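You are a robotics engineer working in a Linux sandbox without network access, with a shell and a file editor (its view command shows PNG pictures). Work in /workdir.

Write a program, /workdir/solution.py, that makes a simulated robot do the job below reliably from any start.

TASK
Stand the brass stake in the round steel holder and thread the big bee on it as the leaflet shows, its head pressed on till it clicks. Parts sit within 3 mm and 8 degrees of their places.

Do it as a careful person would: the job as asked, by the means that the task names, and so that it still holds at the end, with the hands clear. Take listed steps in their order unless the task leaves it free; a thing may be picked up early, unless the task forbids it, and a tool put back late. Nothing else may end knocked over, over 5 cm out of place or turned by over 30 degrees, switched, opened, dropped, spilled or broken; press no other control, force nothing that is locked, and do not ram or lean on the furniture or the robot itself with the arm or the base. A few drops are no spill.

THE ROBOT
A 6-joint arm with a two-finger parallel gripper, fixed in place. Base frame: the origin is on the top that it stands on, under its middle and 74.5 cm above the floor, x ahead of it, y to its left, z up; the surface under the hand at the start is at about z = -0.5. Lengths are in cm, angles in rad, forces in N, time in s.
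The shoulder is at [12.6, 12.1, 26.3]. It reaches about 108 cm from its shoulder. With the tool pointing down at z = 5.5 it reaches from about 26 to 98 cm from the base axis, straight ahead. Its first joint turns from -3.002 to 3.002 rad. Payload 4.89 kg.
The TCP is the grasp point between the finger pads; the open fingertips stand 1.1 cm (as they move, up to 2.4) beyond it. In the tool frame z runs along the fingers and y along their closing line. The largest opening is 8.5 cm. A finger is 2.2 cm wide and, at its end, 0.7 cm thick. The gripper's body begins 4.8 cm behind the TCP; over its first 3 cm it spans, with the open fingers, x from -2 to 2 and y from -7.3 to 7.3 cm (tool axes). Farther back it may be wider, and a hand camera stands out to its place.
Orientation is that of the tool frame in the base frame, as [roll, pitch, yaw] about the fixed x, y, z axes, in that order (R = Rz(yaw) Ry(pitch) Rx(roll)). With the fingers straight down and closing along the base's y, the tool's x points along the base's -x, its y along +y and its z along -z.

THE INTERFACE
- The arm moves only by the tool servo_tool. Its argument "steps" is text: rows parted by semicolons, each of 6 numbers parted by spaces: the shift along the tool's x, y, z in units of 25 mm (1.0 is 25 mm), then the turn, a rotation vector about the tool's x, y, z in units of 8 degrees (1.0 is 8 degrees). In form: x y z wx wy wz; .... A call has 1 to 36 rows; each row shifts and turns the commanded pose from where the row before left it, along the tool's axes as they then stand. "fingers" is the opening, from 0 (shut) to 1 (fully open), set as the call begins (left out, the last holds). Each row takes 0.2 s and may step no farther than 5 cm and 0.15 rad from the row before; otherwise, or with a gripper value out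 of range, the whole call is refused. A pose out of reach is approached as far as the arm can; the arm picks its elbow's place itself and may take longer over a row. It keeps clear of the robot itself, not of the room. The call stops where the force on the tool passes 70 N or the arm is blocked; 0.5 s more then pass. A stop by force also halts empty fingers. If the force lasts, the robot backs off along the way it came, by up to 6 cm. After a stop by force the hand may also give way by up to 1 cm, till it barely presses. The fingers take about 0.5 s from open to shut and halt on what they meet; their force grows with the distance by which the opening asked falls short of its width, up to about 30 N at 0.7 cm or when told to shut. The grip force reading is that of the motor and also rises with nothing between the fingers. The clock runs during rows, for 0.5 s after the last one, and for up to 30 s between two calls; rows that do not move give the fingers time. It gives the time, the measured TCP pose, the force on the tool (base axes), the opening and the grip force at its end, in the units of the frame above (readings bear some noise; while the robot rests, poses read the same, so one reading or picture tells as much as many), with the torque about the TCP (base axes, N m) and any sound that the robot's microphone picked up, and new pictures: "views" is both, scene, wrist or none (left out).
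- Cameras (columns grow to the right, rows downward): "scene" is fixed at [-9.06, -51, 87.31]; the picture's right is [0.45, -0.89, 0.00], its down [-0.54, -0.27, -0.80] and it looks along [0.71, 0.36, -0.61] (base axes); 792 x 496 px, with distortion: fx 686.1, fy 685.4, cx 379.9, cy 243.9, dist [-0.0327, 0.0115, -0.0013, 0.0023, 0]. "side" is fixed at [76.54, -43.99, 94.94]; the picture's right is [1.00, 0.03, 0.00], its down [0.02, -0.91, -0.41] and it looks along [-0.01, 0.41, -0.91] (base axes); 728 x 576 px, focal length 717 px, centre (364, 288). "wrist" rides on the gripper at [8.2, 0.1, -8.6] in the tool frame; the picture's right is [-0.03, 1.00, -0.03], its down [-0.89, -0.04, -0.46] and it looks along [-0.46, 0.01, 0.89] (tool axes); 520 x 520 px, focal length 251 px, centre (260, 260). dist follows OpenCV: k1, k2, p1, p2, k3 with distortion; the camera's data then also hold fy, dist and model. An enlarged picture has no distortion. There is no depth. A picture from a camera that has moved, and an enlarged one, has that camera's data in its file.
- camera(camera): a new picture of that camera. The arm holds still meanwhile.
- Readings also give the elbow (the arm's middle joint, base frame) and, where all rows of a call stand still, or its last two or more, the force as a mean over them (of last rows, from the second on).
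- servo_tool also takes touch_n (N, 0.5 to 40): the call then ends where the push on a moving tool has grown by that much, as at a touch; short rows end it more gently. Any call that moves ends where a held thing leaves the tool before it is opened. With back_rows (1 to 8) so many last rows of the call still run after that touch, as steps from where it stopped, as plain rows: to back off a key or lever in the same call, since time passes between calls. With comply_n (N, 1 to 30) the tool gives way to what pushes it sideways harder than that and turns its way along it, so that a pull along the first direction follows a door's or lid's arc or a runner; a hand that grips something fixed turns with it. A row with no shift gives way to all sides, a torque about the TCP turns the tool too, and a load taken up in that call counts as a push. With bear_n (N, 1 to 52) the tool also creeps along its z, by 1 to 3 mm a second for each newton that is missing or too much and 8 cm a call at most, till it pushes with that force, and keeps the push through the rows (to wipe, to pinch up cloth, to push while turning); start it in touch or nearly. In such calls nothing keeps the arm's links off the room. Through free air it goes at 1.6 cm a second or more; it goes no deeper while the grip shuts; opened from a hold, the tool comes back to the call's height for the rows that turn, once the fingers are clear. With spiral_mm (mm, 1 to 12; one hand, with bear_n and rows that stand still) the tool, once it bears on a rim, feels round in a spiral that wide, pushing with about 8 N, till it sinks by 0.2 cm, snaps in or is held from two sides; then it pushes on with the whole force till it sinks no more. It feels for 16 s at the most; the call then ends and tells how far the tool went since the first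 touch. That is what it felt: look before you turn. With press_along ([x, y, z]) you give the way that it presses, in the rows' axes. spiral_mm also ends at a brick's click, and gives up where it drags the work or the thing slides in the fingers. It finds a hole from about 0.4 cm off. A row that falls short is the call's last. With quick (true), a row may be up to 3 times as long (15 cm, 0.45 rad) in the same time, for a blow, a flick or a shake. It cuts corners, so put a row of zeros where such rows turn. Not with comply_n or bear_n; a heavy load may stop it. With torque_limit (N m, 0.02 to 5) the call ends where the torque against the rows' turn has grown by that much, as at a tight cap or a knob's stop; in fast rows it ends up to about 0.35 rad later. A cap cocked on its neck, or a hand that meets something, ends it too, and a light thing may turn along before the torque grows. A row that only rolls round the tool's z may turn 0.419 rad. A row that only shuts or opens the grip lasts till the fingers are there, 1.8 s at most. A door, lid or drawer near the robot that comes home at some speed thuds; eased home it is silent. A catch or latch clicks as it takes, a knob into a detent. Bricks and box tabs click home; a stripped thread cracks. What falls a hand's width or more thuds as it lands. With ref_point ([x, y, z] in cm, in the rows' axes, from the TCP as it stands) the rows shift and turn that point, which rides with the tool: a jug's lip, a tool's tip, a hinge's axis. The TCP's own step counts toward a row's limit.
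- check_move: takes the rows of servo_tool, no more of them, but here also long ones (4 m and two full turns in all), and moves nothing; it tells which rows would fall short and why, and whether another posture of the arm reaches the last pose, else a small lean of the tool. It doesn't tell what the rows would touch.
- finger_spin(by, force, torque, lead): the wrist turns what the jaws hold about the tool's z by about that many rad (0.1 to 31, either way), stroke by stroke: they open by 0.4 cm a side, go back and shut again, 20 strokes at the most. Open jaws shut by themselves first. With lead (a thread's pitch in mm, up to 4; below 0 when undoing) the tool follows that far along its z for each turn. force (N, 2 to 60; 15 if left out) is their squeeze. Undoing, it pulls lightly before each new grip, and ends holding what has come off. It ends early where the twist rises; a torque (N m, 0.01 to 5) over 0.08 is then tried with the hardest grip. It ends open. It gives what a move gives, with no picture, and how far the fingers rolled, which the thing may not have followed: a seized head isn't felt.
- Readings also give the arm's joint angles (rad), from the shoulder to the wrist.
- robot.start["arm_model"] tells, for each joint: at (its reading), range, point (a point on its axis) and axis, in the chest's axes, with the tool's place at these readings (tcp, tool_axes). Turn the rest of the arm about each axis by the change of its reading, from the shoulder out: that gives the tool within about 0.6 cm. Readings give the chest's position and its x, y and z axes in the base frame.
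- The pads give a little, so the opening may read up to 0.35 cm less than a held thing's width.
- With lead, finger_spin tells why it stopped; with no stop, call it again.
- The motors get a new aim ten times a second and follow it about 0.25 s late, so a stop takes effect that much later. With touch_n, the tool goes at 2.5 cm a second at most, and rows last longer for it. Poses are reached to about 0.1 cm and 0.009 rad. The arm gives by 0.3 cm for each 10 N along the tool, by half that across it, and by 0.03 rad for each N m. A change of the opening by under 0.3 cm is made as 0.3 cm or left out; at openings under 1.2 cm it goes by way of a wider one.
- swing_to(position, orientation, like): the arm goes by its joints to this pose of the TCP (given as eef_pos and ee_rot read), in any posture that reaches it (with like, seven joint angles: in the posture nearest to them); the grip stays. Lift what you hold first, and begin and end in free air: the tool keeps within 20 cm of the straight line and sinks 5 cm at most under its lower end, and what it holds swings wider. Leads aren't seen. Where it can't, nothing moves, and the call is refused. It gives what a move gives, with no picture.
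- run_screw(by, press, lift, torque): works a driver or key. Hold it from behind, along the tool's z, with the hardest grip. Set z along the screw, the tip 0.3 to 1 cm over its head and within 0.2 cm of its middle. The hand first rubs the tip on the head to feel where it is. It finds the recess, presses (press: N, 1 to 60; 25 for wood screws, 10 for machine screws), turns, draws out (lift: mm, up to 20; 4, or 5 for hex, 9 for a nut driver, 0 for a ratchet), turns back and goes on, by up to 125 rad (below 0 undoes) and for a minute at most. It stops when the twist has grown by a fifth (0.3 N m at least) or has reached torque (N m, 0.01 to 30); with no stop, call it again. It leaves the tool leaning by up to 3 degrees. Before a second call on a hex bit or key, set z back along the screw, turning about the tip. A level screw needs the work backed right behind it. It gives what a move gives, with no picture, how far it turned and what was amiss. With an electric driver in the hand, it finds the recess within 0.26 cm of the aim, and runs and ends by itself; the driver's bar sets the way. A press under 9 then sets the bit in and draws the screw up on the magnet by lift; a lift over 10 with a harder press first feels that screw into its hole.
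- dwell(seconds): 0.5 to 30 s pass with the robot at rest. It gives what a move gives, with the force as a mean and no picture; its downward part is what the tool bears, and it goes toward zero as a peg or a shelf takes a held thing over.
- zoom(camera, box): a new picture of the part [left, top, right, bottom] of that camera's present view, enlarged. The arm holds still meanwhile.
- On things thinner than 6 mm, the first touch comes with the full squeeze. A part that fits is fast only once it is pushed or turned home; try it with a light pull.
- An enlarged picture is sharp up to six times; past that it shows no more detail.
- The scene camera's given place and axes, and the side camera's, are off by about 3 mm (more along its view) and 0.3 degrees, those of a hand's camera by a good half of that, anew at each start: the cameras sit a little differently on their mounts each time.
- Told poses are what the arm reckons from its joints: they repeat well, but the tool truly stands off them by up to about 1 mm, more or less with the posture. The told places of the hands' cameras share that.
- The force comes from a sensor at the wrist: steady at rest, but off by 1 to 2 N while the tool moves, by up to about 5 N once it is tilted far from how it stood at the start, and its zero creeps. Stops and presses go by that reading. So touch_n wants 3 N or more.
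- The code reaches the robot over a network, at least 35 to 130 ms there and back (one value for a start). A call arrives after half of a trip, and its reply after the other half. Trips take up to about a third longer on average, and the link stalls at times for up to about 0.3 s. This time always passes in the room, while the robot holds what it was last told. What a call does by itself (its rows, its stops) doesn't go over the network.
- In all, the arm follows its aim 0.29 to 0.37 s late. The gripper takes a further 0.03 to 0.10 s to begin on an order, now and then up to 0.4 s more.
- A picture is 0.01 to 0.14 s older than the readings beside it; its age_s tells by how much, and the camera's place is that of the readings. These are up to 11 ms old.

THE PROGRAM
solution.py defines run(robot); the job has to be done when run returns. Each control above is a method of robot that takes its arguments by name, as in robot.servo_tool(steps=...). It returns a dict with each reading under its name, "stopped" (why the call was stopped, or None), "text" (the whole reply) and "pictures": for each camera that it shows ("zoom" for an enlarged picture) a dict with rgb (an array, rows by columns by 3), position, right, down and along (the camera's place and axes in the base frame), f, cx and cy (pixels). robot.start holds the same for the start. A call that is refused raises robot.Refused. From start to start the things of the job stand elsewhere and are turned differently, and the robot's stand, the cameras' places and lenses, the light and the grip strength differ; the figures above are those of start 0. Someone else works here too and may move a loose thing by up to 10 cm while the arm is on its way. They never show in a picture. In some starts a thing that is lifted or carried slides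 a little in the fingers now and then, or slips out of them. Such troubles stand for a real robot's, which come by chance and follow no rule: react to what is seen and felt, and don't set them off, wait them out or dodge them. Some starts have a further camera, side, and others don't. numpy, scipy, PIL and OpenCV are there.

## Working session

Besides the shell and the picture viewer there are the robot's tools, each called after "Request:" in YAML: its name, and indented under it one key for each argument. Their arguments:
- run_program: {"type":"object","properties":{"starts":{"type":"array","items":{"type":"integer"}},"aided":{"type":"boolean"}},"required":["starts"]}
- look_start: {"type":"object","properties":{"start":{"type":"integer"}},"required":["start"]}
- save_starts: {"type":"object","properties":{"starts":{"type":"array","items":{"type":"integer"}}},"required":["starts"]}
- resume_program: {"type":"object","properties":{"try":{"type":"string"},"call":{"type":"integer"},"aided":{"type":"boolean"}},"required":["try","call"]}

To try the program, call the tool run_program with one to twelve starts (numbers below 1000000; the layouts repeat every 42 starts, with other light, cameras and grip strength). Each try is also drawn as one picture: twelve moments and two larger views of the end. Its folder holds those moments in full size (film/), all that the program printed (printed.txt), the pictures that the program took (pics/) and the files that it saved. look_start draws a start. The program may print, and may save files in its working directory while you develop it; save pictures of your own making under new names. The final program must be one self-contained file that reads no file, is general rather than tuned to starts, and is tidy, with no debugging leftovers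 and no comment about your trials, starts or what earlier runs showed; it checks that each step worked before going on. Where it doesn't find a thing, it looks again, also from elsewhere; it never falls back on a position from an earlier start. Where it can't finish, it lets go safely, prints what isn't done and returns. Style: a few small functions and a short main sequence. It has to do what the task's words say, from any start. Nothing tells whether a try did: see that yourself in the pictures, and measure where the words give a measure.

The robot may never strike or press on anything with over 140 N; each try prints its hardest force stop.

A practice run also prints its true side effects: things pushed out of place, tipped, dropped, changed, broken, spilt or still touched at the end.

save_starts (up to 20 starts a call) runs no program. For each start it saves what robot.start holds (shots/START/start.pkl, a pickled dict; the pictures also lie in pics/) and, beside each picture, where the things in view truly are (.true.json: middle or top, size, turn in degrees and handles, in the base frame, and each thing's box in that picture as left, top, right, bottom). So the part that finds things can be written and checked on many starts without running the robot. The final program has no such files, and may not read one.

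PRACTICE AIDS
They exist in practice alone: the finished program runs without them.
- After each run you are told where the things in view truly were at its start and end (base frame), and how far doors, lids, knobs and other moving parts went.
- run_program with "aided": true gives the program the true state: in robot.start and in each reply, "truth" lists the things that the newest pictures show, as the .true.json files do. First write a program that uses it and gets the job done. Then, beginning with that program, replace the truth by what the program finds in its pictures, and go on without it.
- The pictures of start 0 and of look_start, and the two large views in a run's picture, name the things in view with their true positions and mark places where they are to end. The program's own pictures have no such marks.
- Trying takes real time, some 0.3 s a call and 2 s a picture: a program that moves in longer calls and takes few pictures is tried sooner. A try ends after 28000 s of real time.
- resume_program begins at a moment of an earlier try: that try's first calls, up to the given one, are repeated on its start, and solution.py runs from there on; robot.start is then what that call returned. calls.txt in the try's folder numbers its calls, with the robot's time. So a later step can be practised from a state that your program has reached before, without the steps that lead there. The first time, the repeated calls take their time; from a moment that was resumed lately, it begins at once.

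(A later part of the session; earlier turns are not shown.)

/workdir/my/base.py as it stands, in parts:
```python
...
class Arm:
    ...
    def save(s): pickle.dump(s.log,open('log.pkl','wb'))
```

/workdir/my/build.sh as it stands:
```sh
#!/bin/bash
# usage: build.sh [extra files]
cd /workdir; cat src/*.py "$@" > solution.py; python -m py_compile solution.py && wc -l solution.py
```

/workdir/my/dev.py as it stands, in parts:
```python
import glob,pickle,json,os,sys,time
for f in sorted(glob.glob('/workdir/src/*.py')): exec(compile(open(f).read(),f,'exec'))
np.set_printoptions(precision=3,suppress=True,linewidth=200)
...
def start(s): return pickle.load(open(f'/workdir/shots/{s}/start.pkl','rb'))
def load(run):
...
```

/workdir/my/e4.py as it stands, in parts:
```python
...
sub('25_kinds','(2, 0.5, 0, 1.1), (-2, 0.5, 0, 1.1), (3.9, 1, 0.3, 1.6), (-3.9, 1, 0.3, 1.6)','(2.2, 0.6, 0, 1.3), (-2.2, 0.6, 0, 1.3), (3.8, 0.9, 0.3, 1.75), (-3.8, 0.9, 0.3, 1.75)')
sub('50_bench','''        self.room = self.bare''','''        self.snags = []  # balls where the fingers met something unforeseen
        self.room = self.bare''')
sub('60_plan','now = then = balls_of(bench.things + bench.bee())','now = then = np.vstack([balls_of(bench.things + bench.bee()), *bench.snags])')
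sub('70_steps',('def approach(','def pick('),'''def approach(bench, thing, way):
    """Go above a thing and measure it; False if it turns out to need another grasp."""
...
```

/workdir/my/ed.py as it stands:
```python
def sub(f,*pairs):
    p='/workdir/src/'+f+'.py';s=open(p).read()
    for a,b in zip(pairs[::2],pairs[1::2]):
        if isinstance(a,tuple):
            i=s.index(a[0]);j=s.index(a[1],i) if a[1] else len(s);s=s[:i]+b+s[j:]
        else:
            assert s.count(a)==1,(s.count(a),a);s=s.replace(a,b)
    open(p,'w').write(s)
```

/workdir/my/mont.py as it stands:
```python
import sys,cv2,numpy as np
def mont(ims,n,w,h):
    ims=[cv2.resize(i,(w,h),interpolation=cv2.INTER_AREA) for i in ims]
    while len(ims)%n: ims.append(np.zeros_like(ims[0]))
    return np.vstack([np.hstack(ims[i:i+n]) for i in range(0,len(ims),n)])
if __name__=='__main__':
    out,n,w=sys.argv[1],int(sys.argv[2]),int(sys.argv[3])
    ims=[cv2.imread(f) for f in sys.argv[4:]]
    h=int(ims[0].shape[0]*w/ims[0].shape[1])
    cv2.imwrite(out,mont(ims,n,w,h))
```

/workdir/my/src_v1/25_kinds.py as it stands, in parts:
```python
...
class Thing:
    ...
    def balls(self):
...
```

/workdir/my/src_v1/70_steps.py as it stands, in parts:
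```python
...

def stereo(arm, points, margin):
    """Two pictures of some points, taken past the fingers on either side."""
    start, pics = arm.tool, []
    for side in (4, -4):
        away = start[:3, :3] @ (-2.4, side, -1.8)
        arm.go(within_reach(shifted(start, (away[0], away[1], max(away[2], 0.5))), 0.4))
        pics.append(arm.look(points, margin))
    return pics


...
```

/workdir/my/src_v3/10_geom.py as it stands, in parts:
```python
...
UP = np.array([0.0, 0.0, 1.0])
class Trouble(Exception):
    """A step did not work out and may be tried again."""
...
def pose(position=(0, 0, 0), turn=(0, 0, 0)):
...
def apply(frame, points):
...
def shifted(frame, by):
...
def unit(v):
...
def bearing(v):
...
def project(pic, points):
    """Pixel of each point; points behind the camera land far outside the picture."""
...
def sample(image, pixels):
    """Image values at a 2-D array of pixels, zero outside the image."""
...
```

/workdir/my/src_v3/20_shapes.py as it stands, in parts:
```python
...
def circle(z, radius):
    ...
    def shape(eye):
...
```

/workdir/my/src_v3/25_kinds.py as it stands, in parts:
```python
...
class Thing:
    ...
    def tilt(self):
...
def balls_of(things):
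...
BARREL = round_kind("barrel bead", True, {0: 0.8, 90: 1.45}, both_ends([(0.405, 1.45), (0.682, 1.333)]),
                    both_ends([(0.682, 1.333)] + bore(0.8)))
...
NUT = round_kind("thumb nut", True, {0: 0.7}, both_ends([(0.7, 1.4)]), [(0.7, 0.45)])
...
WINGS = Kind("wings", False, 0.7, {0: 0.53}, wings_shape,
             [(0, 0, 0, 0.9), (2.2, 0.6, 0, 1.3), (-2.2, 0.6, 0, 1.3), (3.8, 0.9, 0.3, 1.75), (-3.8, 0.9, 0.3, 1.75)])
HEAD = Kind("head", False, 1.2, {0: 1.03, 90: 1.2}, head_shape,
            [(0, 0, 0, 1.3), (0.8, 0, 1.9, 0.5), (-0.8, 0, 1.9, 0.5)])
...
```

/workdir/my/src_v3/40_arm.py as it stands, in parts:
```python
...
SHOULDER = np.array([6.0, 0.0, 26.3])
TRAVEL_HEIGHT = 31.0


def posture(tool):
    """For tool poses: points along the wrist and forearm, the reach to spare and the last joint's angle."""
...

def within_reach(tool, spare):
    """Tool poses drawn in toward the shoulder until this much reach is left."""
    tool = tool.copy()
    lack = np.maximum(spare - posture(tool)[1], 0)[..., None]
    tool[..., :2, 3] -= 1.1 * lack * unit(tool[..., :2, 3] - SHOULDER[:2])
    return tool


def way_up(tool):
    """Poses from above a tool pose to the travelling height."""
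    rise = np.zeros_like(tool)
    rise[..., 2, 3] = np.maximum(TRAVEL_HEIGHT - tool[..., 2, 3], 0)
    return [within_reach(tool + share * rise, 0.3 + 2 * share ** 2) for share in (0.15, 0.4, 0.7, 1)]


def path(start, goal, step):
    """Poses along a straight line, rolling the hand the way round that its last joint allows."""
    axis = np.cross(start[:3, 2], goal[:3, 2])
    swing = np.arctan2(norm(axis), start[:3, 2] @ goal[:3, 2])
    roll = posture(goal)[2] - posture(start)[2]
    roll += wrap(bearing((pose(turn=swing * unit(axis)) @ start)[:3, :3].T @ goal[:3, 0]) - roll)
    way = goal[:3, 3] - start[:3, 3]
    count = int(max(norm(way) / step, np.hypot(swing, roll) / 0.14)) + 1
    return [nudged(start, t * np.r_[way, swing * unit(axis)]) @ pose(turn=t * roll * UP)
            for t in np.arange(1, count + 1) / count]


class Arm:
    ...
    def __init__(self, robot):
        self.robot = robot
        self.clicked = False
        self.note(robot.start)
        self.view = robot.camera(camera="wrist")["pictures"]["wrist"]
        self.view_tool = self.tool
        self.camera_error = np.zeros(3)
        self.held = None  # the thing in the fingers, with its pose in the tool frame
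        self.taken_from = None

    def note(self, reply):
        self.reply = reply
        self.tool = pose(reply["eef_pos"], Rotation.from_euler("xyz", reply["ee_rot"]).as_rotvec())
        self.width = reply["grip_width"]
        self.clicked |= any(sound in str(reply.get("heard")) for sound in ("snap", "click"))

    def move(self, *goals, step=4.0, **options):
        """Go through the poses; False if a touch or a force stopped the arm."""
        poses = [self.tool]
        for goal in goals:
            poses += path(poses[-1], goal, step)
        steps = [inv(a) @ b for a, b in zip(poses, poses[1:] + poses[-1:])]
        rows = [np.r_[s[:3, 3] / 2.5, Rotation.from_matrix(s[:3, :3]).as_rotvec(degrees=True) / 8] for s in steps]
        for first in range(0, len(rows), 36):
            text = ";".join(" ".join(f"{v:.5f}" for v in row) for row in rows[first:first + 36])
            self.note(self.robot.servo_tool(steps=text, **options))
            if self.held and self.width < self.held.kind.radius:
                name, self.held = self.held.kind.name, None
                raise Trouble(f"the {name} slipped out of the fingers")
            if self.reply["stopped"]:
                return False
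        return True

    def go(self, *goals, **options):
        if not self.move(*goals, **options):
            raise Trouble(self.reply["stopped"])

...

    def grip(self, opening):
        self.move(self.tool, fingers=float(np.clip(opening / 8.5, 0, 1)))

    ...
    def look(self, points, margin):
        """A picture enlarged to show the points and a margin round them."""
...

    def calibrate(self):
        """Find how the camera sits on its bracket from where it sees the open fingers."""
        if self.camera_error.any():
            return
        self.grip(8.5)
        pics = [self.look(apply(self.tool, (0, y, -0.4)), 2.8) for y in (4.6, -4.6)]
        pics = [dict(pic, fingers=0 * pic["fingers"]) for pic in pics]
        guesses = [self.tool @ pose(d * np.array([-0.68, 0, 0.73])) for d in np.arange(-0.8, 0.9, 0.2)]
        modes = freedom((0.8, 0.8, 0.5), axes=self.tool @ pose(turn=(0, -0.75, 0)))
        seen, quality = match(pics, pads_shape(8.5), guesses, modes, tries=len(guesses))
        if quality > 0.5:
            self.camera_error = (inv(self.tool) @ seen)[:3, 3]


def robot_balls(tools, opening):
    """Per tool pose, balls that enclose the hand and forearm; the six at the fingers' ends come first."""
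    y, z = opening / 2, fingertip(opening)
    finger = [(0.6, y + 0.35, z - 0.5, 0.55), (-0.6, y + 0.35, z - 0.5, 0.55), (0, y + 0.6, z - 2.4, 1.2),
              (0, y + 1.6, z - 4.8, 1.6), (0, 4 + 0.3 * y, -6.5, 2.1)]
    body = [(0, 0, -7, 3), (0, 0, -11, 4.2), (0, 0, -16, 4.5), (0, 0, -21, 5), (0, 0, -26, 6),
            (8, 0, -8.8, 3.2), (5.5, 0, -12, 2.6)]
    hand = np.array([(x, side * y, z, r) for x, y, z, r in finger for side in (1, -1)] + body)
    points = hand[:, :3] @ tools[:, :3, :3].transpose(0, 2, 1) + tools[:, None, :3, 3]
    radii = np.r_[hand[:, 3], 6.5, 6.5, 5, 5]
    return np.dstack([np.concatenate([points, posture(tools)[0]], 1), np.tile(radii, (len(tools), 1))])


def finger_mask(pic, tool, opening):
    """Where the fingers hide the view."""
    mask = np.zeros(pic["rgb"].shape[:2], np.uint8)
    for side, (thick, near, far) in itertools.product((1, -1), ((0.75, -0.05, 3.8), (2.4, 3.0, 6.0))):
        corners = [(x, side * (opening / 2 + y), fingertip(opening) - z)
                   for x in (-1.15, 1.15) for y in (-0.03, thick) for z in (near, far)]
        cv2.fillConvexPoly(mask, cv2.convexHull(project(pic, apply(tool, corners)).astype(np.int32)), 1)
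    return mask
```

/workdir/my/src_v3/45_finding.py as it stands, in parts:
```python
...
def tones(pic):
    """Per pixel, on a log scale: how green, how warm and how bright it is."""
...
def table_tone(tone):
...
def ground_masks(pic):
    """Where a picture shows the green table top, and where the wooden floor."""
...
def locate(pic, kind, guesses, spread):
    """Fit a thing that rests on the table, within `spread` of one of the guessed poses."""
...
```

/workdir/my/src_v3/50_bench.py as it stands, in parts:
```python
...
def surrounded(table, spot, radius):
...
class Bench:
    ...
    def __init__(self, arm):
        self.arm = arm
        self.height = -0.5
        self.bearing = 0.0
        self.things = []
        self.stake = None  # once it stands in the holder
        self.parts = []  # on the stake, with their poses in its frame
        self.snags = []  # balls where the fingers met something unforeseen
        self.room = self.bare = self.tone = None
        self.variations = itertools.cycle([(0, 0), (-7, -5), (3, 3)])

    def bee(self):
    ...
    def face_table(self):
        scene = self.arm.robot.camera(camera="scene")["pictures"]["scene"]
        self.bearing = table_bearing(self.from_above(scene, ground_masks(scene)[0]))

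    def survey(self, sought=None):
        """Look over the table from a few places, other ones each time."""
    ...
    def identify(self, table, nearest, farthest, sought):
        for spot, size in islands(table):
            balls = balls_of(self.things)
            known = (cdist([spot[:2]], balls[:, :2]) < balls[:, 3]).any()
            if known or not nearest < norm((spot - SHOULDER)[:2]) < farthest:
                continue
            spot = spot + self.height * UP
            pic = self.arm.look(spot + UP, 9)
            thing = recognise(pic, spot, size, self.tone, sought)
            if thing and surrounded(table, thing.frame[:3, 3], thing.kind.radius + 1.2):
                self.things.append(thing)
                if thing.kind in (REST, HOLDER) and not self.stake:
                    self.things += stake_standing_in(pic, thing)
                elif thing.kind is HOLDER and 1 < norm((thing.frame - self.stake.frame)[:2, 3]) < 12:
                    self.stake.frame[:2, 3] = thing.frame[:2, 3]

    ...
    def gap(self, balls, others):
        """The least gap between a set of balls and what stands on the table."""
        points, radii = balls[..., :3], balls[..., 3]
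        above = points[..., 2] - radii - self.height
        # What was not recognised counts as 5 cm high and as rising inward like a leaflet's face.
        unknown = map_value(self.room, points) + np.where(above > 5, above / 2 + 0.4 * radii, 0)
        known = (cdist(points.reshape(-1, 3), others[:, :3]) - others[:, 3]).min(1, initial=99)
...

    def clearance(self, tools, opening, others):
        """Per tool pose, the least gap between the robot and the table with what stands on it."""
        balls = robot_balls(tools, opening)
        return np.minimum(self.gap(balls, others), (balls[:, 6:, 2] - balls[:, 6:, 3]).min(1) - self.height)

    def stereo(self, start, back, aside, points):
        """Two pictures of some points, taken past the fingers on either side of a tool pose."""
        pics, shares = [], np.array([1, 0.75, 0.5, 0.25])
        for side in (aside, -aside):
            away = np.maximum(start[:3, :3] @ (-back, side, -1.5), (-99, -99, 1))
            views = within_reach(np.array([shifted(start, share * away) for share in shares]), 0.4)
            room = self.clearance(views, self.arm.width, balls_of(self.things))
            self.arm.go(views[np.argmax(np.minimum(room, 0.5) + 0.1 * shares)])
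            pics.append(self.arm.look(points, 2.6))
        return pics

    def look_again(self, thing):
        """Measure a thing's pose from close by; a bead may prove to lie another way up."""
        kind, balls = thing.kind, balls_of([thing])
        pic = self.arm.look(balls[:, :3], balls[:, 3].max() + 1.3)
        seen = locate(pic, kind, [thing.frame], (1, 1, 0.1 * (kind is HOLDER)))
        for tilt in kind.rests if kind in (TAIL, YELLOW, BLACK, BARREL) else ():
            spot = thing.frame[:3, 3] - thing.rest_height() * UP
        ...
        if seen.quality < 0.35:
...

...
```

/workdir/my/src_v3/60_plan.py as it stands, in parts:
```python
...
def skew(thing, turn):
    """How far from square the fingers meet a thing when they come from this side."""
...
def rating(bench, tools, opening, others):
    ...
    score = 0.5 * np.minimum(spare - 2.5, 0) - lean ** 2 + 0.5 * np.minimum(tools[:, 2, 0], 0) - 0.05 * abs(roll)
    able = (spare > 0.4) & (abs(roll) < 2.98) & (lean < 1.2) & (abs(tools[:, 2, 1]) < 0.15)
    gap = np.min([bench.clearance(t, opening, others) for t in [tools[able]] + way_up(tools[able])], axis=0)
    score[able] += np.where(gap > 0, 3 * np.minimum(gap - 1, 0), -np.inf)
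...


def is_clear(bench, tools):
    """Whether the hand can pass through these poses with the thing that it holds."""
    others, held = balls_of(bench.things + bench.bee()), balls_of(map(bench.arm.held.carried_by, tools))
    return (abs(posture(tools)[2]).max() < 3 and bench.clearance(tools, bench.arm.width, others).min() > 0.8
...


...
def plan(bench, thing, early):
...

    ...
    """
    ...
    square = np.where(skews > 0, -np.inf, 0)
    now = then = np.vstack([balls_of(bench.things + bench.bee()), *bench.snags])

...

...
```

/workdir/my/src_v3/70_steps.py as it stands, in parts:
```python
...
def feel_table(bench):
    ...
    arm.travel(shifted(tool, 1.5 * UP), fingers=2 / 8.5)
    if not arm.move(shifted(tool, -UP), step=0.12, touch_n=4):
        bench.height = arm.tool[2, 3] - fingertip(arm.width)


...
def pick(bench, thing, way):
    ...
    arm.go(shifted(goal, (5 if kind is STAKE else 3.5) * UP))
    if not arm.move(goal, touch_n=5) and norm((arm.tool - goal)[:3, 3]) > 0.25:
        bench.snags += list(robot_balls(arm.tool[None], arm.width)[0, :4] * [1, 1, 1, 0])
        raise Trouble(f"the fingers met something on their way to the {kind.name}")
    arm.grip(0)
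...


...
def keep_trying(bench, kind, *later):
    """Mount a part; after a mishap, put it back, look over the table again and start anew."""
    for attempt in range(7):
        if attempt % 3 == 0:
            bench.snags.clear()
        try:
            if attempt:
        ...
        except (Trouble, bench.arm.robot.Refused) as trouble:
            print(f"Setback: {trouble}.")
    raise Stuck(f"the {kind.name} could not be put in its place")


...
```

View /workdir/my/a.png

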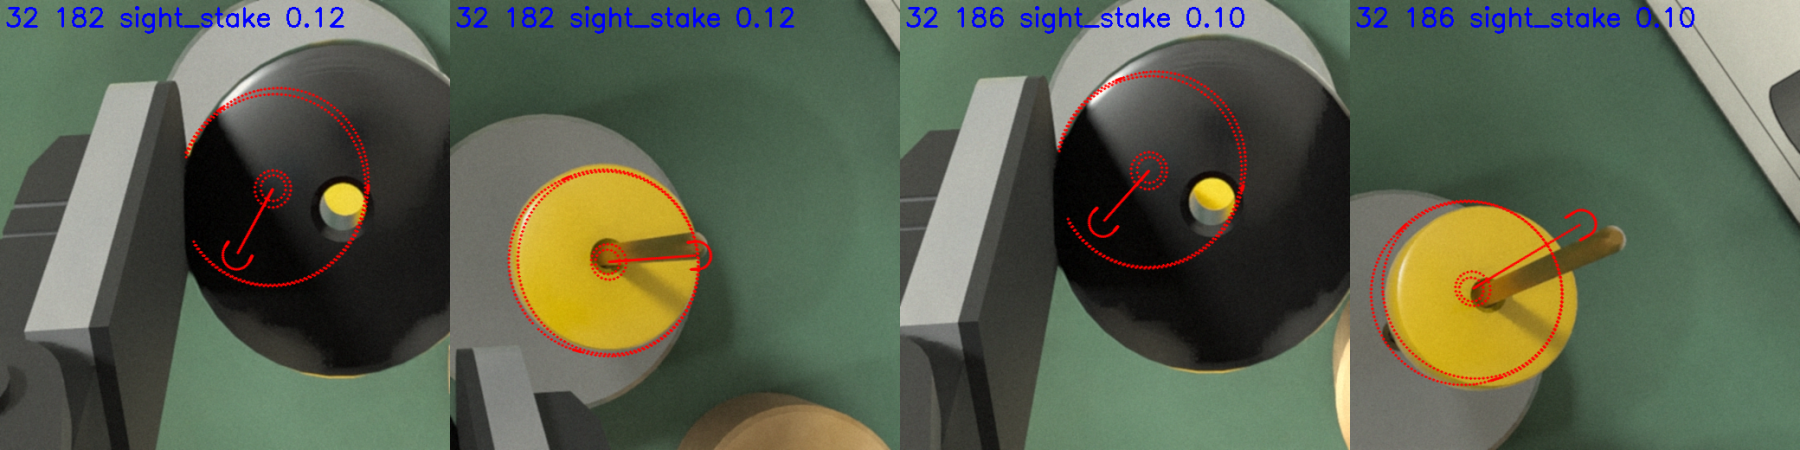

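```bash
cd /workdir/my; python - <<'E'
from ed import sub
sub('40_arm',
'TRAVEL_HEIGHT = 31.0\n','TRAVEL_HEIGHT = 31.0\nMOST_SWING = 1.87  # of the first joint, before the upper arm meets the mast of its stand\n',
('def within_reach','def way_up'),'''def swing(tool):
    """The first joint's angle for tool poses."""
    return bearing((posture(tool)[0][..., 1, :] - SHOULDER).T)


def within_reach(tool, spare):
    """Tool poses moved clear of the mast, and drawn in toward the shoulder until this much reach is left."""
    tool = tool.copy()
    excess = (swing(tool) - np.clip(swing(tool), -MOST_SWING, MOST_SWING))[..., None]
    tool[..., :3, 3] -= excess * np.cross(UP, tool[..., :3, 3] - SHOULDER)
    lack = np.maximum(spare - posture(tool)[1], 0)[..., None]
    tool[..., :2, 3] -= 1.1 * lack * unit(tool[..., :2, 3] - SHOULDER[:2])
    return tool


''',
'''    swing = np.arctan2(norm(axis), start[:3, 2] @ goal[:3, 2])
''','''    tilt = np.arctan2(norm(axis), start[:3, 2] @ goal[:3, 2])
''',
'pose(turn=swing * unit(axis))','pose(turn=tilt * unit(axis))',
'np.hypot(swing, roll)','np.hypot(tilt, roll)',
'np.r_[way, swing * unit(axis)]','np.r_[way, tilt * unit(axis)]',
'        self.view_tool = self.tool\n','        self.view_tool = self.goal = self.tool\n',
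'''        self.width = reply["grip_width"]
''','''        self.width = reply["grip_width"]
        self.hindrance = "the arm cannot get there" if "out of reach" in reply["text"] else reply["stopped"]
''',
'''False if a touch or a force stopped the arm."""
        poses = [self.tool]
''','''False if a touch, a force or the end of its reach stopped the arm."""
        poses, self.goal = [self.tool], goals[-1]
''',
'            if self.reply["stopped"]:\n','            if self.hindrance:\n',
'raise Trouble(self.reply["stopped"])','raise Trouble(self.hindrance)',
'''    def grip(self''','''    def swing_round(self, direction):
        """Rise, then turn about the shoulder till the hand is in this direction."""
        self.move(shifted(self.tool, max(TRAVEL_HEIGHT - self.tool[2, 3], 0) * UP))
        out = shifted(self.tool, -SHOULDER)
        self.move(*(pose(SHOULDER, turn * UP) @ out for turn in np.linspace(0, direction - bearing(out[:3, 3]), 12)))

    def grip(self''',
'''the six at the fingers' ends''','''the eight at the fingers' ends''',
'''    finger = [(0.6, y + 0.35, z - 0.5, 0.55), (-0.6, y + 0.35, z - 0.5, 0.55), (0, y + 0.6, z - 2.4, 1.2),
              (0, y + 1.6, z - 4.8, 1.6), (0, 4 + 0.3 * y, -6.5, 2.1)]
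''','''    finger = [(x, y + 0.35, z - back, radius) for x in (0.6, -0.6) for back, radius in ((0.5, 0.55), (2, 0.65))]
    finger += [(0, y + 1.6, z - 4.8, 1.6), (0, 4 + 0.3 * y, -6.5, 2.1)]
''')
sub('50_bench',
'        self.snags = []  # balls where the fingers met something unforeseen\n','        self.mishaps = []  # tool poses at which something went wrong with the present part\n',
'''ground_masks(scene)[0]))
''','''ground_masks(scene)[0]))
        self.arm.swing_round(self.bearing)
''',
'if thing and surrounded(table, thing.frame[:3, 3], thing.kind.radius + 1.2):','if thing and (thing.quality > 0.7 or surrounded(table, thing.frame[:3, 3], thing.kind.radius + 1.2)):',
'counts as 5 cm high','counts as 3 cm high','above > 5,','above > 3,',
'(balls[:, 6:, 2] - balls[:, 6:, 3])','(balls[:, 8:, 2] - balls[:, 8:, 3])',
('    def stereo','    def look_again'),'''    def stereo(self, start, back, aside, points):
        """Two pictures of some points, taken past the fingers beside a tool pose, on either side if there is room."""
        arm, pics = self.arm, []
        sides = np.outer((aside, 0.75 * aside, 0.5 * aside, aside + 5), (1, -1)).ravel()
        aways = [np.maximum(start[:3, :3] @ (-back, side, -1.5), (-99, -99, 1)) for side in sides]
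        views = within_reach(np.array([shifted(start, away) for away in aways]), 0.4)
        sides = (inv(start) @ views)[:, 1, 3] / aside
        merit = np.minimum(self.clearance(views, arm.width, balls_of(self.things)), 0.5)
        merit -= np.maximum(0.1 * (1 - abs(sides)), 0.03 * (abs(sides) - 1))
        for _ in range(2):
            best = merit.argmax()
            merit[abs(sides - sides[best]) < 0.55] -= 10
            arm.move(views[best])
            pics.append(arm.look_past_held(points, 2.6))
        return pics

''')
sub('40_arm','    def calibrate(self)','''    def look_past_held(self, points, margin):
        pic = self.look(points, margin)
        if self.held:
            frame = self.tool @ self.held.frame
            outline = apply(frame, self.held.kind.shape(apply(inv(frame), pic["position"]))[:, :3])
            blank_out(pic["fingers"], project(pic, outline))
        return pic

    def calibrate(self)''',
'def finger_mask(','''def blank_out(mask, pixels):
    cv2.fillConvexPoly(mask, cv2.convexHull(pixels.astype(np.int32)), 1)


def finger_mask(''',
'cv2.fillConvexPoly(mask, cv2.convexHull(project(pic, apply(tool, corners)).astype(np.int32)), 1)','blank_out(mask, project(pic, apply(tool, corners)))')
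sub('60_plan',
'''    able = (spare > 0.4) & (abs(roll) < 2.98) & (lean < 1.2) & (abs(tools[:, 2, 1]) < 0.15)
''','''    for mishap in bench.mishaps:
        score -= 3 * np.exp(-np.square((tools - mishap) / (0.6, 0.6, 0.6, 6)).sum((1, 2)))
    able = (spare > 0.4) & (abs(roll) < 2.98) & (abs(swing(tools)) < MOST_SWING)
    able &= (lean < 1.2) & (abs(tools[:, 2, 1]) < 0.15)
''',
'np.vstack([balls_of(bench.things + bench.bee()), *bench.snags])','balls_of(bench.things + bench.bee())')
sub('70_steps',
'''    if not arm.move(shifted(tool, -UP), step=0.12, touch_n=4):
''','''    arm.move(shifted(tool, -UP), step=0.12, touch_n=4)
    if arm.reply["stopped"]:
''',
'''    if not arm.move(goal, touch_n=5) and norm((arm.tool - goal)[:3, 3]) > 0.25:
        bench.snags += list(robot_balls(arm.tool[None], arm.width)[0, :4] * [1, 1, 1, 0])
''','''    arm.move(goal, touch_n=5)
    if norm((arm.tool - goal)[:3, 3]) > 0.25:
''',
'''    for attempt in range(7):
        if attempt % 3 == 0:
            bench.snags.clear()
''','''    bench.mishaps.clear()
    for attempt in range(7):
''',
'''            print(f"Setback: {trouble}.")
''','''            print(f"Setback: {trouble}.")
            bench.mishaps.append(bench.arm.goal)
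''')
E
grep -n "WINGS" ../src/60_plan.py ../src/70_steps.py; grep -n "WINGS\|askew" src_v2/60_plan.py; cat gr.py; python gr.py '02[0-3]*' | cut -c1-220
```

```text
../src/60_plan.py:9:    return round(abs(wrap(2 * turn)) / 2, 3) if thing.lies() or thing.kind is WINGS else 0.0
../src/60_plan.py:13:    return min(2 * kind.radius + (5 if askew and kind is not WINGS else 1.5), 8.5)
../src/60_plan.py:23:    if kind is WINGS and skew(thing, turn):  # by the top of the hub, above the blades
../src/60_plan.py:79:    turns = [bearing(part.frame[:3, 0]) for part in bench.parts if part.kind is WINGS and kind is HEAD] or TURNS
../src/60_plan.py:107:        here[:, skews > (1.6 if kind in (WINGS, HEAD) else 1.1)] = -np.inf
../src/70_steps.py:8:    shape = placed(hub_shape if top.kind is WINGS else top.kind.shape, top.frame)
../src/70_steps.py:16:    frame, winged = stake.frame @ part.frame, part.kind is WINGS
../src/70_steps.py:27:    shown = [part for part in parts if part.kind is WINGS or part is parts[-1]]
../src/70_steps.py:47:    swivel = 0.25 * (kind in (WINGS, HEAD)) * thing.frame[:3, 2]
9:    return round(abs(wrap(2 * turn)) / 2, 3) if thing.lies() or thing.kind is WINGS else 0.0
12:def opening_for(kind, askew=False):
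13:    return min(2 * kind.radius + (5 if askew else 1.5), 8.5)
53:    turns = [bearing(part.frame[:3, 0]) for part in bench.parts if part.kind is WINGS and kind is HEAD] or TURNS
69:    def rated(places, others, askew=False):
70:        return np.reshape([rating(bench, p @ grips, opening_for(kind, askew), others) for p in places], (-1, len(ways)))
80:        here = np.maximum(square + rated([thing.frame], now), rated([thing.frame], now, askew=True) - 4 * skews)
81:        here[:, skews > {WINGS: 0.55, HEAD: 1.6}.get(kind, 1.1)] = -np.inf
import sys,pickle,glob,numpy as np
for d in sorted(glob.glob('/workdir/runs/'+sys.argv[1])):
    try: L=pickle.load(open(d+'/rec.pkl','rb'))
    except Exception: continue
    out=[]
    for i,(nm,k,r) in enumerate(L[:-1]):
        if k.get('fingers')==0 and (len(sys.argv)>2 or 'fingers' in L[i+1][1]): out.append('%d:%.2f>%.2f f%.0f dt%.1f%s'%(i,L[i-1][2]['grip_width'],r['grip_width'],r['grasp_force'],r['clock']-L[i-1][2]['clock'],(r['stopped'] or '')[:30]))
    if out: print(d[14:],' | '.join(out))
020_start50001 371:3.89>0.00 f33 dt1.3
021_start11 182:2.96>0.00 f28 dt1.3
021_start18 116:5.08>0.00 f21 dt1.9
023_start15 82:2.84>0.00 f21 dt1.5
023_start29 112:5.11>0.00 f21 dt1.4
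023_start31 58:3.87>0.00 f24 dt1.3 | 148:5.13>0.00 f23 dt1.7 | 220:5.04>0.00 f24 dt1.5 | 250:5.13>0.00 f24 dt1.5 | 286:5.13>0.00 f22 dt1.5 | 314:5.13>0.00 f22 dt1.5 | 344:5.13>0.00 f24 dt1.5 | 380:5.13>0.00 f22 dt1.5 | 4
023_start34 54:3.93>0.00 f23 dt1.7 | 88:3.96>0.00 f25 dt1.3 | 131:3.96>0.00 f24 dt1.3 | 167:3.93>0.00 f24 dt1.3 | 205:3.88>0.00 f25 dt1.3 | 245:3.93>0.00 f23 dt1.3 | 280:3.88>0.00 f25 dt1.3
```

```bash
cd /workdir/my; python - <<'E'
from ed import sub
sub('60_plan',
'''    return min(2 * kind.radius + (5 if askew and kind is not WINGS else 1.5), 8.5)''','''    return min(2 * kind.radius + (5 if askew else 1.1 if kind is WINGS else 1.5), 8.5)''',
'''    if kind is WINGS and skew(thing, turn):  # by the top of the hub, above the blades
        centre, spare = centre + 0.4 * UP, 0.6
''','',
'(1.6 if kind in (WINGS, HEAD) else 1.1)','{WINGS: 0.55, HEAD: 1.6}.get(kind, 1.1)')
E
cat plantest.py; python hp.py '02[0-3]*' | cut -c1-200
```

```text
"""plantest.py: planner on true layouts (known things only)"""
from dev import *
import dev,multiprocessing as mp
K={'round steel holder':HOLDER,'brass stake':STAKE,'tapered tail bead':TAIL,'flat bead':YELLOW,'pair of large wings':WINGS,'barrel bead':BARREL,'bee head':HEAD,'thumb nut':NUT}
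def one(s):
    T=truth(s);b=Bench.__new__(Bench);b.things=[];b.stake=None;b.parts=[]
    h=[t for t in T if t['name']=='round steel holder'][0];b.height=h['centre'][2]-1.7
    for t in T:
        k=K.get(t['name'])
        if not k: continue
        F=pose(t['centre'],np.radians(t['yaw'])*UP)
        F=F@pose((0,-.85,-.1)) if k is WINGS else F@pose(turn=(np.radians(t['tilt']),0,0))@pose((0,0,-.62)) if k is HEAD else F
        th=Thing(k,F);F[2,3]=b.height+th.rest_height();b.things.append(th)
        if k is STAKE: b.things.append(Thing(REST,shifted(F,.9*UP)))
    sc=start(s)['pictures'];bare=0;free=0
    for c in ('scene','side'):
        if c in sc:
            tb,fl=ground_masks(sc[c]);bare=bare|b.from_above(sc[c],tb);free=free|b.from_above(sc[c],tb|fl)
    cl=lambda m:cv2.morphologyEx(m,cv2.MORPH_CLOSE,np.ones((21,21)))
    free[norm(MAP[...,:2]-[6,0],axis=-1)<norm(np.array(h['centre'][:2])-[6,0])-12]=1
    b.bare,b.room=b.distances(cl(bare)),b.distances(cl(free))
    out=[];t0=time.time()
    def fetch(th,early):
        b.things.remove(th);txt='';k=th.kind;seat=None
        for _ in range(5):
            way,stop=plan(b,th,early)
            if early and stop is None:
                b.things.append(th);txt+='?' if way is None else '';break
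            if way is None: txt+='FAIL';break
            g=inv(th.frame)@grasp_pose(th,*way)
            if stop is None:
                o=seats(b,k);r=rating(b,b.socket()@o@g,opening_for(k),balls_of(b.things));seat=o[r.argmax()];P=b.socket()@seat
            else: P=stop
            if stop is not None or abs(way[1])>.5: txt+='%d>%d%s '%(round(np.degrees(way[1])),round(np.degrees(hand_angles(P@g)[1])),'s%d'%round(np.degrees(skew(th,way[0]))) if skew(th,way[0]) else '')
            if stop is None: break
            th=Thing(k,stop)
        if txt: out.append((k.name[:1] if early else k.name[:1].upper())+':'+txt)
        return seat
    O=[STAKE,TAIL,YELLOW,YELLOW,YELLOW,WINGS,BARREL,HEAD]
    for n,k in enumerate(O):
        if n<2:
            for th in [t for t in b.things if t.kind in O[n+1:]]: fetch(th,True)
            out.append('')
        if not b.known(k): out.append(k.name[:1]+' unknown');seat=None
        else: seat=fetch(b.known(k)[0],False)
        if k is STAKE: b.stake=Thing(STAKE,b.socket())
        else: b.parts.append(Thing(k,seats(b,k)[0] if seat is None else seat))
    return '%d %.0fs '%(s,time.time()-t0)+'|'.join(out)
if __name__=='__main__':
    S=[int(a) for a in sys.argv[1:]] or sorted(int(os.path.basename(d)) for d in glob.glob('../shots/*'))
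    for l in mp.Pool(os.cpu_count()).imap(one,S): print(l)
020     1 turn120( 0) lean  1 d+0 t2 [F14 w2.35>2.35*] d-1 t2 d-1 t2 d-1 t2 d-1 t2 d-1 t2 d-1 t2 d-1 t2 d-1 t2 d-1 t2 d-1 t2 d-1 t2 d-1 t2 d-1 t2 d-1 t2 d-1 t2 d-1 t2 d-1 t2
020    14 turn170(20) lean  1 d+0 t3 [F9 w2.36>2.36*] d+0 t2
020     5 turn302( 2) lean  0 d-1 t3 [F18 w2.37>2.37*] d+0 t2 d+0 t2 d+0 t2 d+0 t2 d+0 t2 d+0 t2 d+0 t2 d+0 t2 d+0 t2 d+0 t2 d+0 t2 d+0 t2 d+0 t2 d+0 t2 d+0 t2 d+0 t2 d+0 t2
020 50001 turn 40(10) lean 30 d+0 t2 [F12 w2.41>2.41*] d+1 t2
020     6 turn194(14) lean  1 d-4 t1 [F12 w2.35>2.35*] d+1 t1
020     7 turn179(29) lean 26 d+0 t2 [F15 w2.40>2.40*] d+0 t2
021    11 turn 38( 8) lean  0 d+2 t3 [F15 w2.37>2.37*] d+3 t3
021    18 turn  0( 0) lean  0 d+0 t2 [F12 w2.41>2.37] d+0 t11 [F14 w0.96>1.00*] d+1 t2
021    19 turn279( 9) lean -0 d+1 t3 [F11 w2.37>2.37*] d+0 t2
021    20 turn 30( 0) lean  3 d+0 t3 [F17 w2.35>2.35] d+1 t12 [F21 w1.07>0.63*] d+2 t2
021    21 turn349(19) lean 18 d+1 t2 [F7 w2.35>2.35] d+0 t4 [F43 w0.96>0.72*] d-1 t2
021    22 turn201(21) lean -9 d+0 t1 [F10 w2.41>2.41*] d+1 t2
021    25 turn 20(20) lean  9 d+0 t1 [F13 w2.40>2.40*] d+1 t2
022    16 turn319(19) lean  0 d+1 t1 [F12 w2.40>2.33] d-3 t13 [F15 w0.93>0.95*] d-3 t3
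022    24 turn260(20) lean -0 d+0 t4 [F12 w2.37>2.37*] d+0 t2
022    26 turn 30( 0) lean  1 d+0 t3 [F10 w2.35>2.35*] d+1 t2
022    27 turn340(10) lean 12 d+0 t2 [F9 w2.40>2.40*] d+0 t2
022     6 turn190(10) lean -1 d+0 t2 [F11 w2.35>2.35*] d+1 t1
023    28 turn360(30) lean  1 d+0 t3 [F16 w2.39>2.39*] d+0 t2
023    29 turn140(20) lean  1 d+0 t2 [F14 w2.39>2.32] d-8 t13 [F26 w0.92>1.01*] d-10 t3
023    30 turn230(20) lean  0 d+0 t2 [F11 w2.40>2.36*] d-1 t2
023    32 turn  0( 0) lean -0 d+0 t4 [F16 w2.41>2.41*] d+0 t3
023    33 turn310(10) lean  0 d+0 t0 [F15 w2.42>2.34] d+1 t2 [F18 w1.08>1.08*] d+0 t0
```

```bash
cd /workdir/my; cat > pr.py <<'E'
from dev import *
for d in sorted(glob.glob('/workdir/runs/'+sys.argv[1])):
    try: L=pickle.load(open(d+'/rec.pkl','rb'))
    except Exception: continue
    sn=[i for i,(n,k,r) in enumerate(L) if 'snap' in str(r.get('heard'))]
    if not sn: continue
    g=[i for i,(n,k,r) in enumerate(L[:sn[-1]]) if k.get('fingers')==0][-1];out=[];on=False
    for i in range(g,len(L)):
        n,k,r=L[i]
        if n!='servo_tool': continue
        if 'touch_n' in k: on=True;z=L[i-1][2]['eef_pos'][2];f=L[i-1][2]['wrist_force'][2];out.append('|g%.0f'%r['grasp_force'])
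        if 'fingers' in k: on=False
        if on: out.append('%.0f:%.0f%s'%(100*(z-r['eef_pos'][2]),r['wrist_force'][2]-f,'*' if r.get('heard') else ''))
    print(d[14:17],d[23:].rjust(5),*out)
E
python pr.py '02[0-3]*'
```

```text
020     1 |g41 62:0 64:3 71:5 72:7 76:10 86:10 93:12 98:14 145:7* 146:8 148:13 147:3
020    14 |g30 93:-2 95:0 96:3 97:6 98:7 128:6* 140:6 153:7 155:9 154:2
020     5 |g44 63:2 67:3 72:5 76:7 80:8 82:10 91:11 96:14 100:16 105:18 154:11* 154:4
020 50001 |g41 78:-1 78:2 79:4 80:6 85:7 91:9 94:10 98:12 145:8* 146:10 145:4
020     6 |g32 82:0 85:2 94:3 100:5 109:7 110:8 119:10 154:7* 168:6 169:8 171:12 170:3
020     7 |g42 60:2 64:3 68:5 71:6 73:8 76:10 87:11 90:12 94:14 97:15 147:11* 146:5
021    11 |g40 65:2 64:4 70:6 74:8 76:10 87:11 92:13 96:15 148:9* 147:1
021    18 |g29 68:-1 74:0 76:4 78:6 80:8 92:10 99:12 111:12 126:12 143:12 140:1 |g0 199:0 200:2 204:6 204:9 204:11 216:14 262:8* 265:10 261:3
021    19 |g41 61:-1 70:-1 77:3 77:5 82:8 105:6 120:6* 132:7 130:9 133:11 131:3
021    20 |g29 62:1 64:4 70:5 73:7 76:9 77:11 88:11 91:14 96:16 114:15 125:16 130:17 151:17 148:6 |g0 219:1 220:2 220:6 220:8 222:11 224:12 226:14 231:16 235:19 236:21 281:15* 277:8
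021    21 |g30 100:0 109:2 116:4 117:5 120:6 131:7 130:3 |g0 201:1 202:2 205:5 206:7 209:8 221:9 226:12 226:14 229:15 229:18 230:20 231:22 231:24 232:27 233:29 232:30 233:33 232:34 233:37 232:38 233:41 233:43 303:35* 291:16
021    22 |g28 85:-1 80:2 82:4 87:7 91:8 96:10 139:6* 145:6 147:7 152:10 151:4
021    25 |g30 56:2 62:3 68:6 71:7 75:9 85:9 87:11 96:12 106:13 154:8* 156:10 155:4
022    16 |g29 62:1 65:3 71:5 74:7 81:8 95:10 103:11 108:12 121:12 137:12 138:4 |g0 214:1 215:2 217:7 218:9 223:10 228:13 231:15 282:9* 284:10 281:3
022    24 |g31 89:-1 89:1 90:4 90:6 98:9 106:11 108:12 157:8* 158:9 158:4
022    26 |g32 84:-2 85:0 93:2 94:6 95:8 118:6 130:6* 145:6 146:10 145:3
022    27 |g26 75:-1 84:-0 83:2 84:5 84:7 88:8 92:9 138:6* 143:7 144:9 143:4
022     6 |g32 72:-1 75:1 75:4 76:6 83:8 88:10 124:6* 138:6 140:7 141:11 143:2
023    28 |g38 82:-2 89:0 88:3 89:6 90:7 97:11 101:12 107:14 110:16 157:10* 155:2
023    29 |g26 56:2 65:3 72:6 73:7 79:10 92:10 95:12 106:12 117:13 131:14 147:14 146:3 |g0 203:2 203:4 204:6 209:9 209:13 210:14 214:16 219:19 223:22 224:23 224:26 280:18* 275:6
023    30 |g34 66:1 70:4 74:6 78:8 89:8 93:10 102:11 151:7* 157:8 158:10 157:1
023    32 |g44 54:2 58:4 63:6 67:8 71:9 79:10 82:12 89:14 91:16 140:10* 142:3
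023    33 |g33 52:1 54:4 60:5 65:8 69:10 74:12 94:10 98:13 109:14 121:14 136:15 136:3 |g1 211:1 211:2 214:7 214:9 217:13 219:14 224:16 228:18 274:12* 270:3
```

```bash
cd /workdir/my; python - <<'E'
from ed import sub
sub('70_steps',
('def press(','def insert'),'''def press(arm, home, axis):
    """Push the head down the axis bit by bit, till it has clicked and bears, or won't go on or slides in the grip."""
    unloaded, arm.clicked, touch = arm.reply["wrist_force"][2], False, None
    arm.move(home, touch_n=4)
    for _ in range(40):
        push, left = arm.reply["wrist_force"][2] - unloaded, (arm.tool - home)[:3, 3] @ axis
        level = left + GIVE * push
        touch = level if touch is None or push < 4 else touch
        slides = arm.held and touch - level > 0.15
        if (push > 9 or left < -0.6) if arm.clicked else (push > 48 or left < 0.1 or slides):
            break
        arm.move(shifted(home, (left - 0.15) * axis))
    arm.move(shifted(arm.tool, 1.3 * GIVE * max(push, 0) * axis))


''')
sub('40_arm','MOST_SWING = ','GIVE = 0.03  # of the arm, per newton\nMOST_SWING = ')
E
sed -i "s#glob.glob('/workdir/src/\*.py')#glob.glob(os.environ.get('SRC','/workdir/src')+'/*.py')#" dev.py
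cat > nb.py <<'E'
"""nut vs barrel on all recorded pictures"""
from dev import *
import multiprocessing as mp
def one(d):
    try: L=load(d)
    except Exception: return []
    out=[];seen=set()
    for i,(n,k,r) in enumerate(L[:400]):
        if n!='zoom' or k['box'][2]-k['box'][0]>500: continue
        p=r['pictures']['zoom']
        for t in r.get('truth') or []:
            if t['name'] in('thumb nut','barrel bead') and t['tilt']<10 and t['centre'][2]<2.5 and norm(project(p,t['centre'])-260)<40:
                c=np.array(t['centre']);dist=norm(c-p['position']);key=(tuple(c),int(dist))
                if key in seen: continue
                seen.add(key)
                sp=(1.3,1.3,.4) if dist>25 else (1,1,0)
                q=[locate(p,K,[pose(c+[.2,.2,0])],sp).quality for K in (BARREL,NUT)]
                rings = c+.7*UP + np.array([circle(0, s) for s in (0.6, 0.8, 1.0)])
                T=tones(p)
                try: tt=table_tone(T)
                except Exception: continue
                col=np.median(sample(T,project(p,rings)).reshape(-1,3),0)-tt
                out.append((t['name'][0]=='b',dist,*q,*col))
    return out
if __name__=='__main__':
    D=[os.path.basename(d) for d in sorted(glob.glob('/workdir/runs/02[0-3]*'))]
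    A=np.array(sum(mp.Pool(2).map(one,D),[]));np.save('nb.npy',A)
    for b in (1,0):
        for far in (1,0):
            X=A[(A[:,0]==b)&((A[:,1]>25)==far)]
            if len(X): print('barrel' if b else 'nut','far' if far else 'near',len(X));print(np.percentile(np.c_[X[:,2:],X[:,2]-X[:,3]],[0,5,50,95,100],axis=0))
E
time python nb.py
```

```text
barrel far 66
[[ 0.272  0.239 -0.103  0.282 -0.149  0.033]
 [ 0.853  0.424  0.19   0.984 -0.1    0.192]
 [ 0.927  0.575  0.34   1.464  0.117  0.349]
 [ 0.963  0.7    0.556  1.923  0.332  0.505]
 [ 0.972  0.752  0.754  2.167  0.389  0.593]]
barrel near 27
[[ 0.346  0.288  0.174  0.765 -0.234 -0.286]
 [ 0.422  0.295  0.184  1.089 -0.156  0.007]
 [ 0.661  0.385  0.359  1.494  0.106  0.32 ]
 [ 0.962  0.483  0.631  2.012  0.235  0.615]
 [ 0.974  0.805  0.664  2.198  0.331  0.673]]
nut far 118
[[ 0.412  0.549 -0.01   0.795 -0.487 -0.314]
 [ 0.448  0.619  0.02   0.935 -0.421 -0.277]
 [ 0.539  0.712  0.129  1.117 -0.234 -0.176]
 [ 0.595  0.766  0.271  1.355  0.232 -0.054]
 [ 0.736  0.903  0.294  1.407  0.393  0.096]]
real	0m31.821s
user	0m56.306s
sys	0m3.929s
```

```bash
cd /workdir/my; python - <<'E'
from ed import sub
sub('45_finding',
'''    return max(found, key=lambda t: t.quality - 0.08 * (t.tilt() > 15 and t.kind is not HEAD), default=None)
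''','''    return max(found, key=credit, default=None)
''',
'def recognise(','''def credit(thing):
    """How much a fit counts: beads seldom lie on their sides, and a knurled nut never fits quite well."""
    return thing.quality - 0.08 * (thing.tilt() > 15 and thing.kind is not HEAD) + 0.1 * (thing.kind is NUT)


def recognise(''')
E
sed -i 's/b.stake=None;b.parts=\[\]/b.stake=None;b.parts=[];b.mishaps=[]/' plantest.py; time python plantest.py $(seq 0 41) 2>&1 | cut -c1-150; ./build.sh my/rec.py
```

```text
0 13s h:50>-40 ||
1 13s h:50>-40 ||
2 10s h:0>0 -40>50 ||
3 13s h:50>-40 ||
4 12s h:-30>60 ||
5 13s h:35>35s70 -40>50 |||Y:40>40 
6 12s h:-30>60 ||
7 6s h:50>-40 ||S:-30>-30 ||Y:30>30 |Y:30>30 |Y:30>30 |W:30>30 |B:30>30 |H:30>30 
8 11s h:-30>60 ||
9 12s h:-30>60 ||
10 15s h:0>0 -40>50 ||
11 15s h:0>0 50>-40 ||
12 15s w:40>40s20 ||
13 10s h:-40>50 ||
14 14s h:45>45s60 50>-40 ||
15 12s h:-30>60 ||
16 14s h:-30>60 ||
17 16s h:0>0 50>-40 ||
18 13s h:-40>50 ||
19 17s h:10>10 -40>50 ||
20 14s h:0>0s10 -40>50 ||
21 7s h:-30>60 ||
22 11s h:50>-40 ||
23 14s h:0>0 -40>50 ||
24 12s h:-40>50 ||
25 10s w:20>20 |h:-30>60 ||
26 12s h:50>-40 ||
27 7s h:-30>60 ||
28 13s h:-40>50 ||
29 11s h:-30>60 ||
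30 12s h:-40>50 ||
31 12s h:-30>60 ||
32 11s h:-30>60 ||
33 13s h:-30>60 ||
34 11s h:10>10 50>-40 ||
35 16s w:30>30s20 |h:-30>60 ||
36 11s h:55>-35 ||
37 14s h:-40>50 ||
38 20s w:0>0 |b:0>0 |h:0>0 50>-40 ||
39 12s h:-30>60 ||
40 13s h:-30>60 ||
41 7s h:50>-40 ||
1245 solution.py
real	4m33.502s
user	8m54.238s
sys	0m3.739s
```

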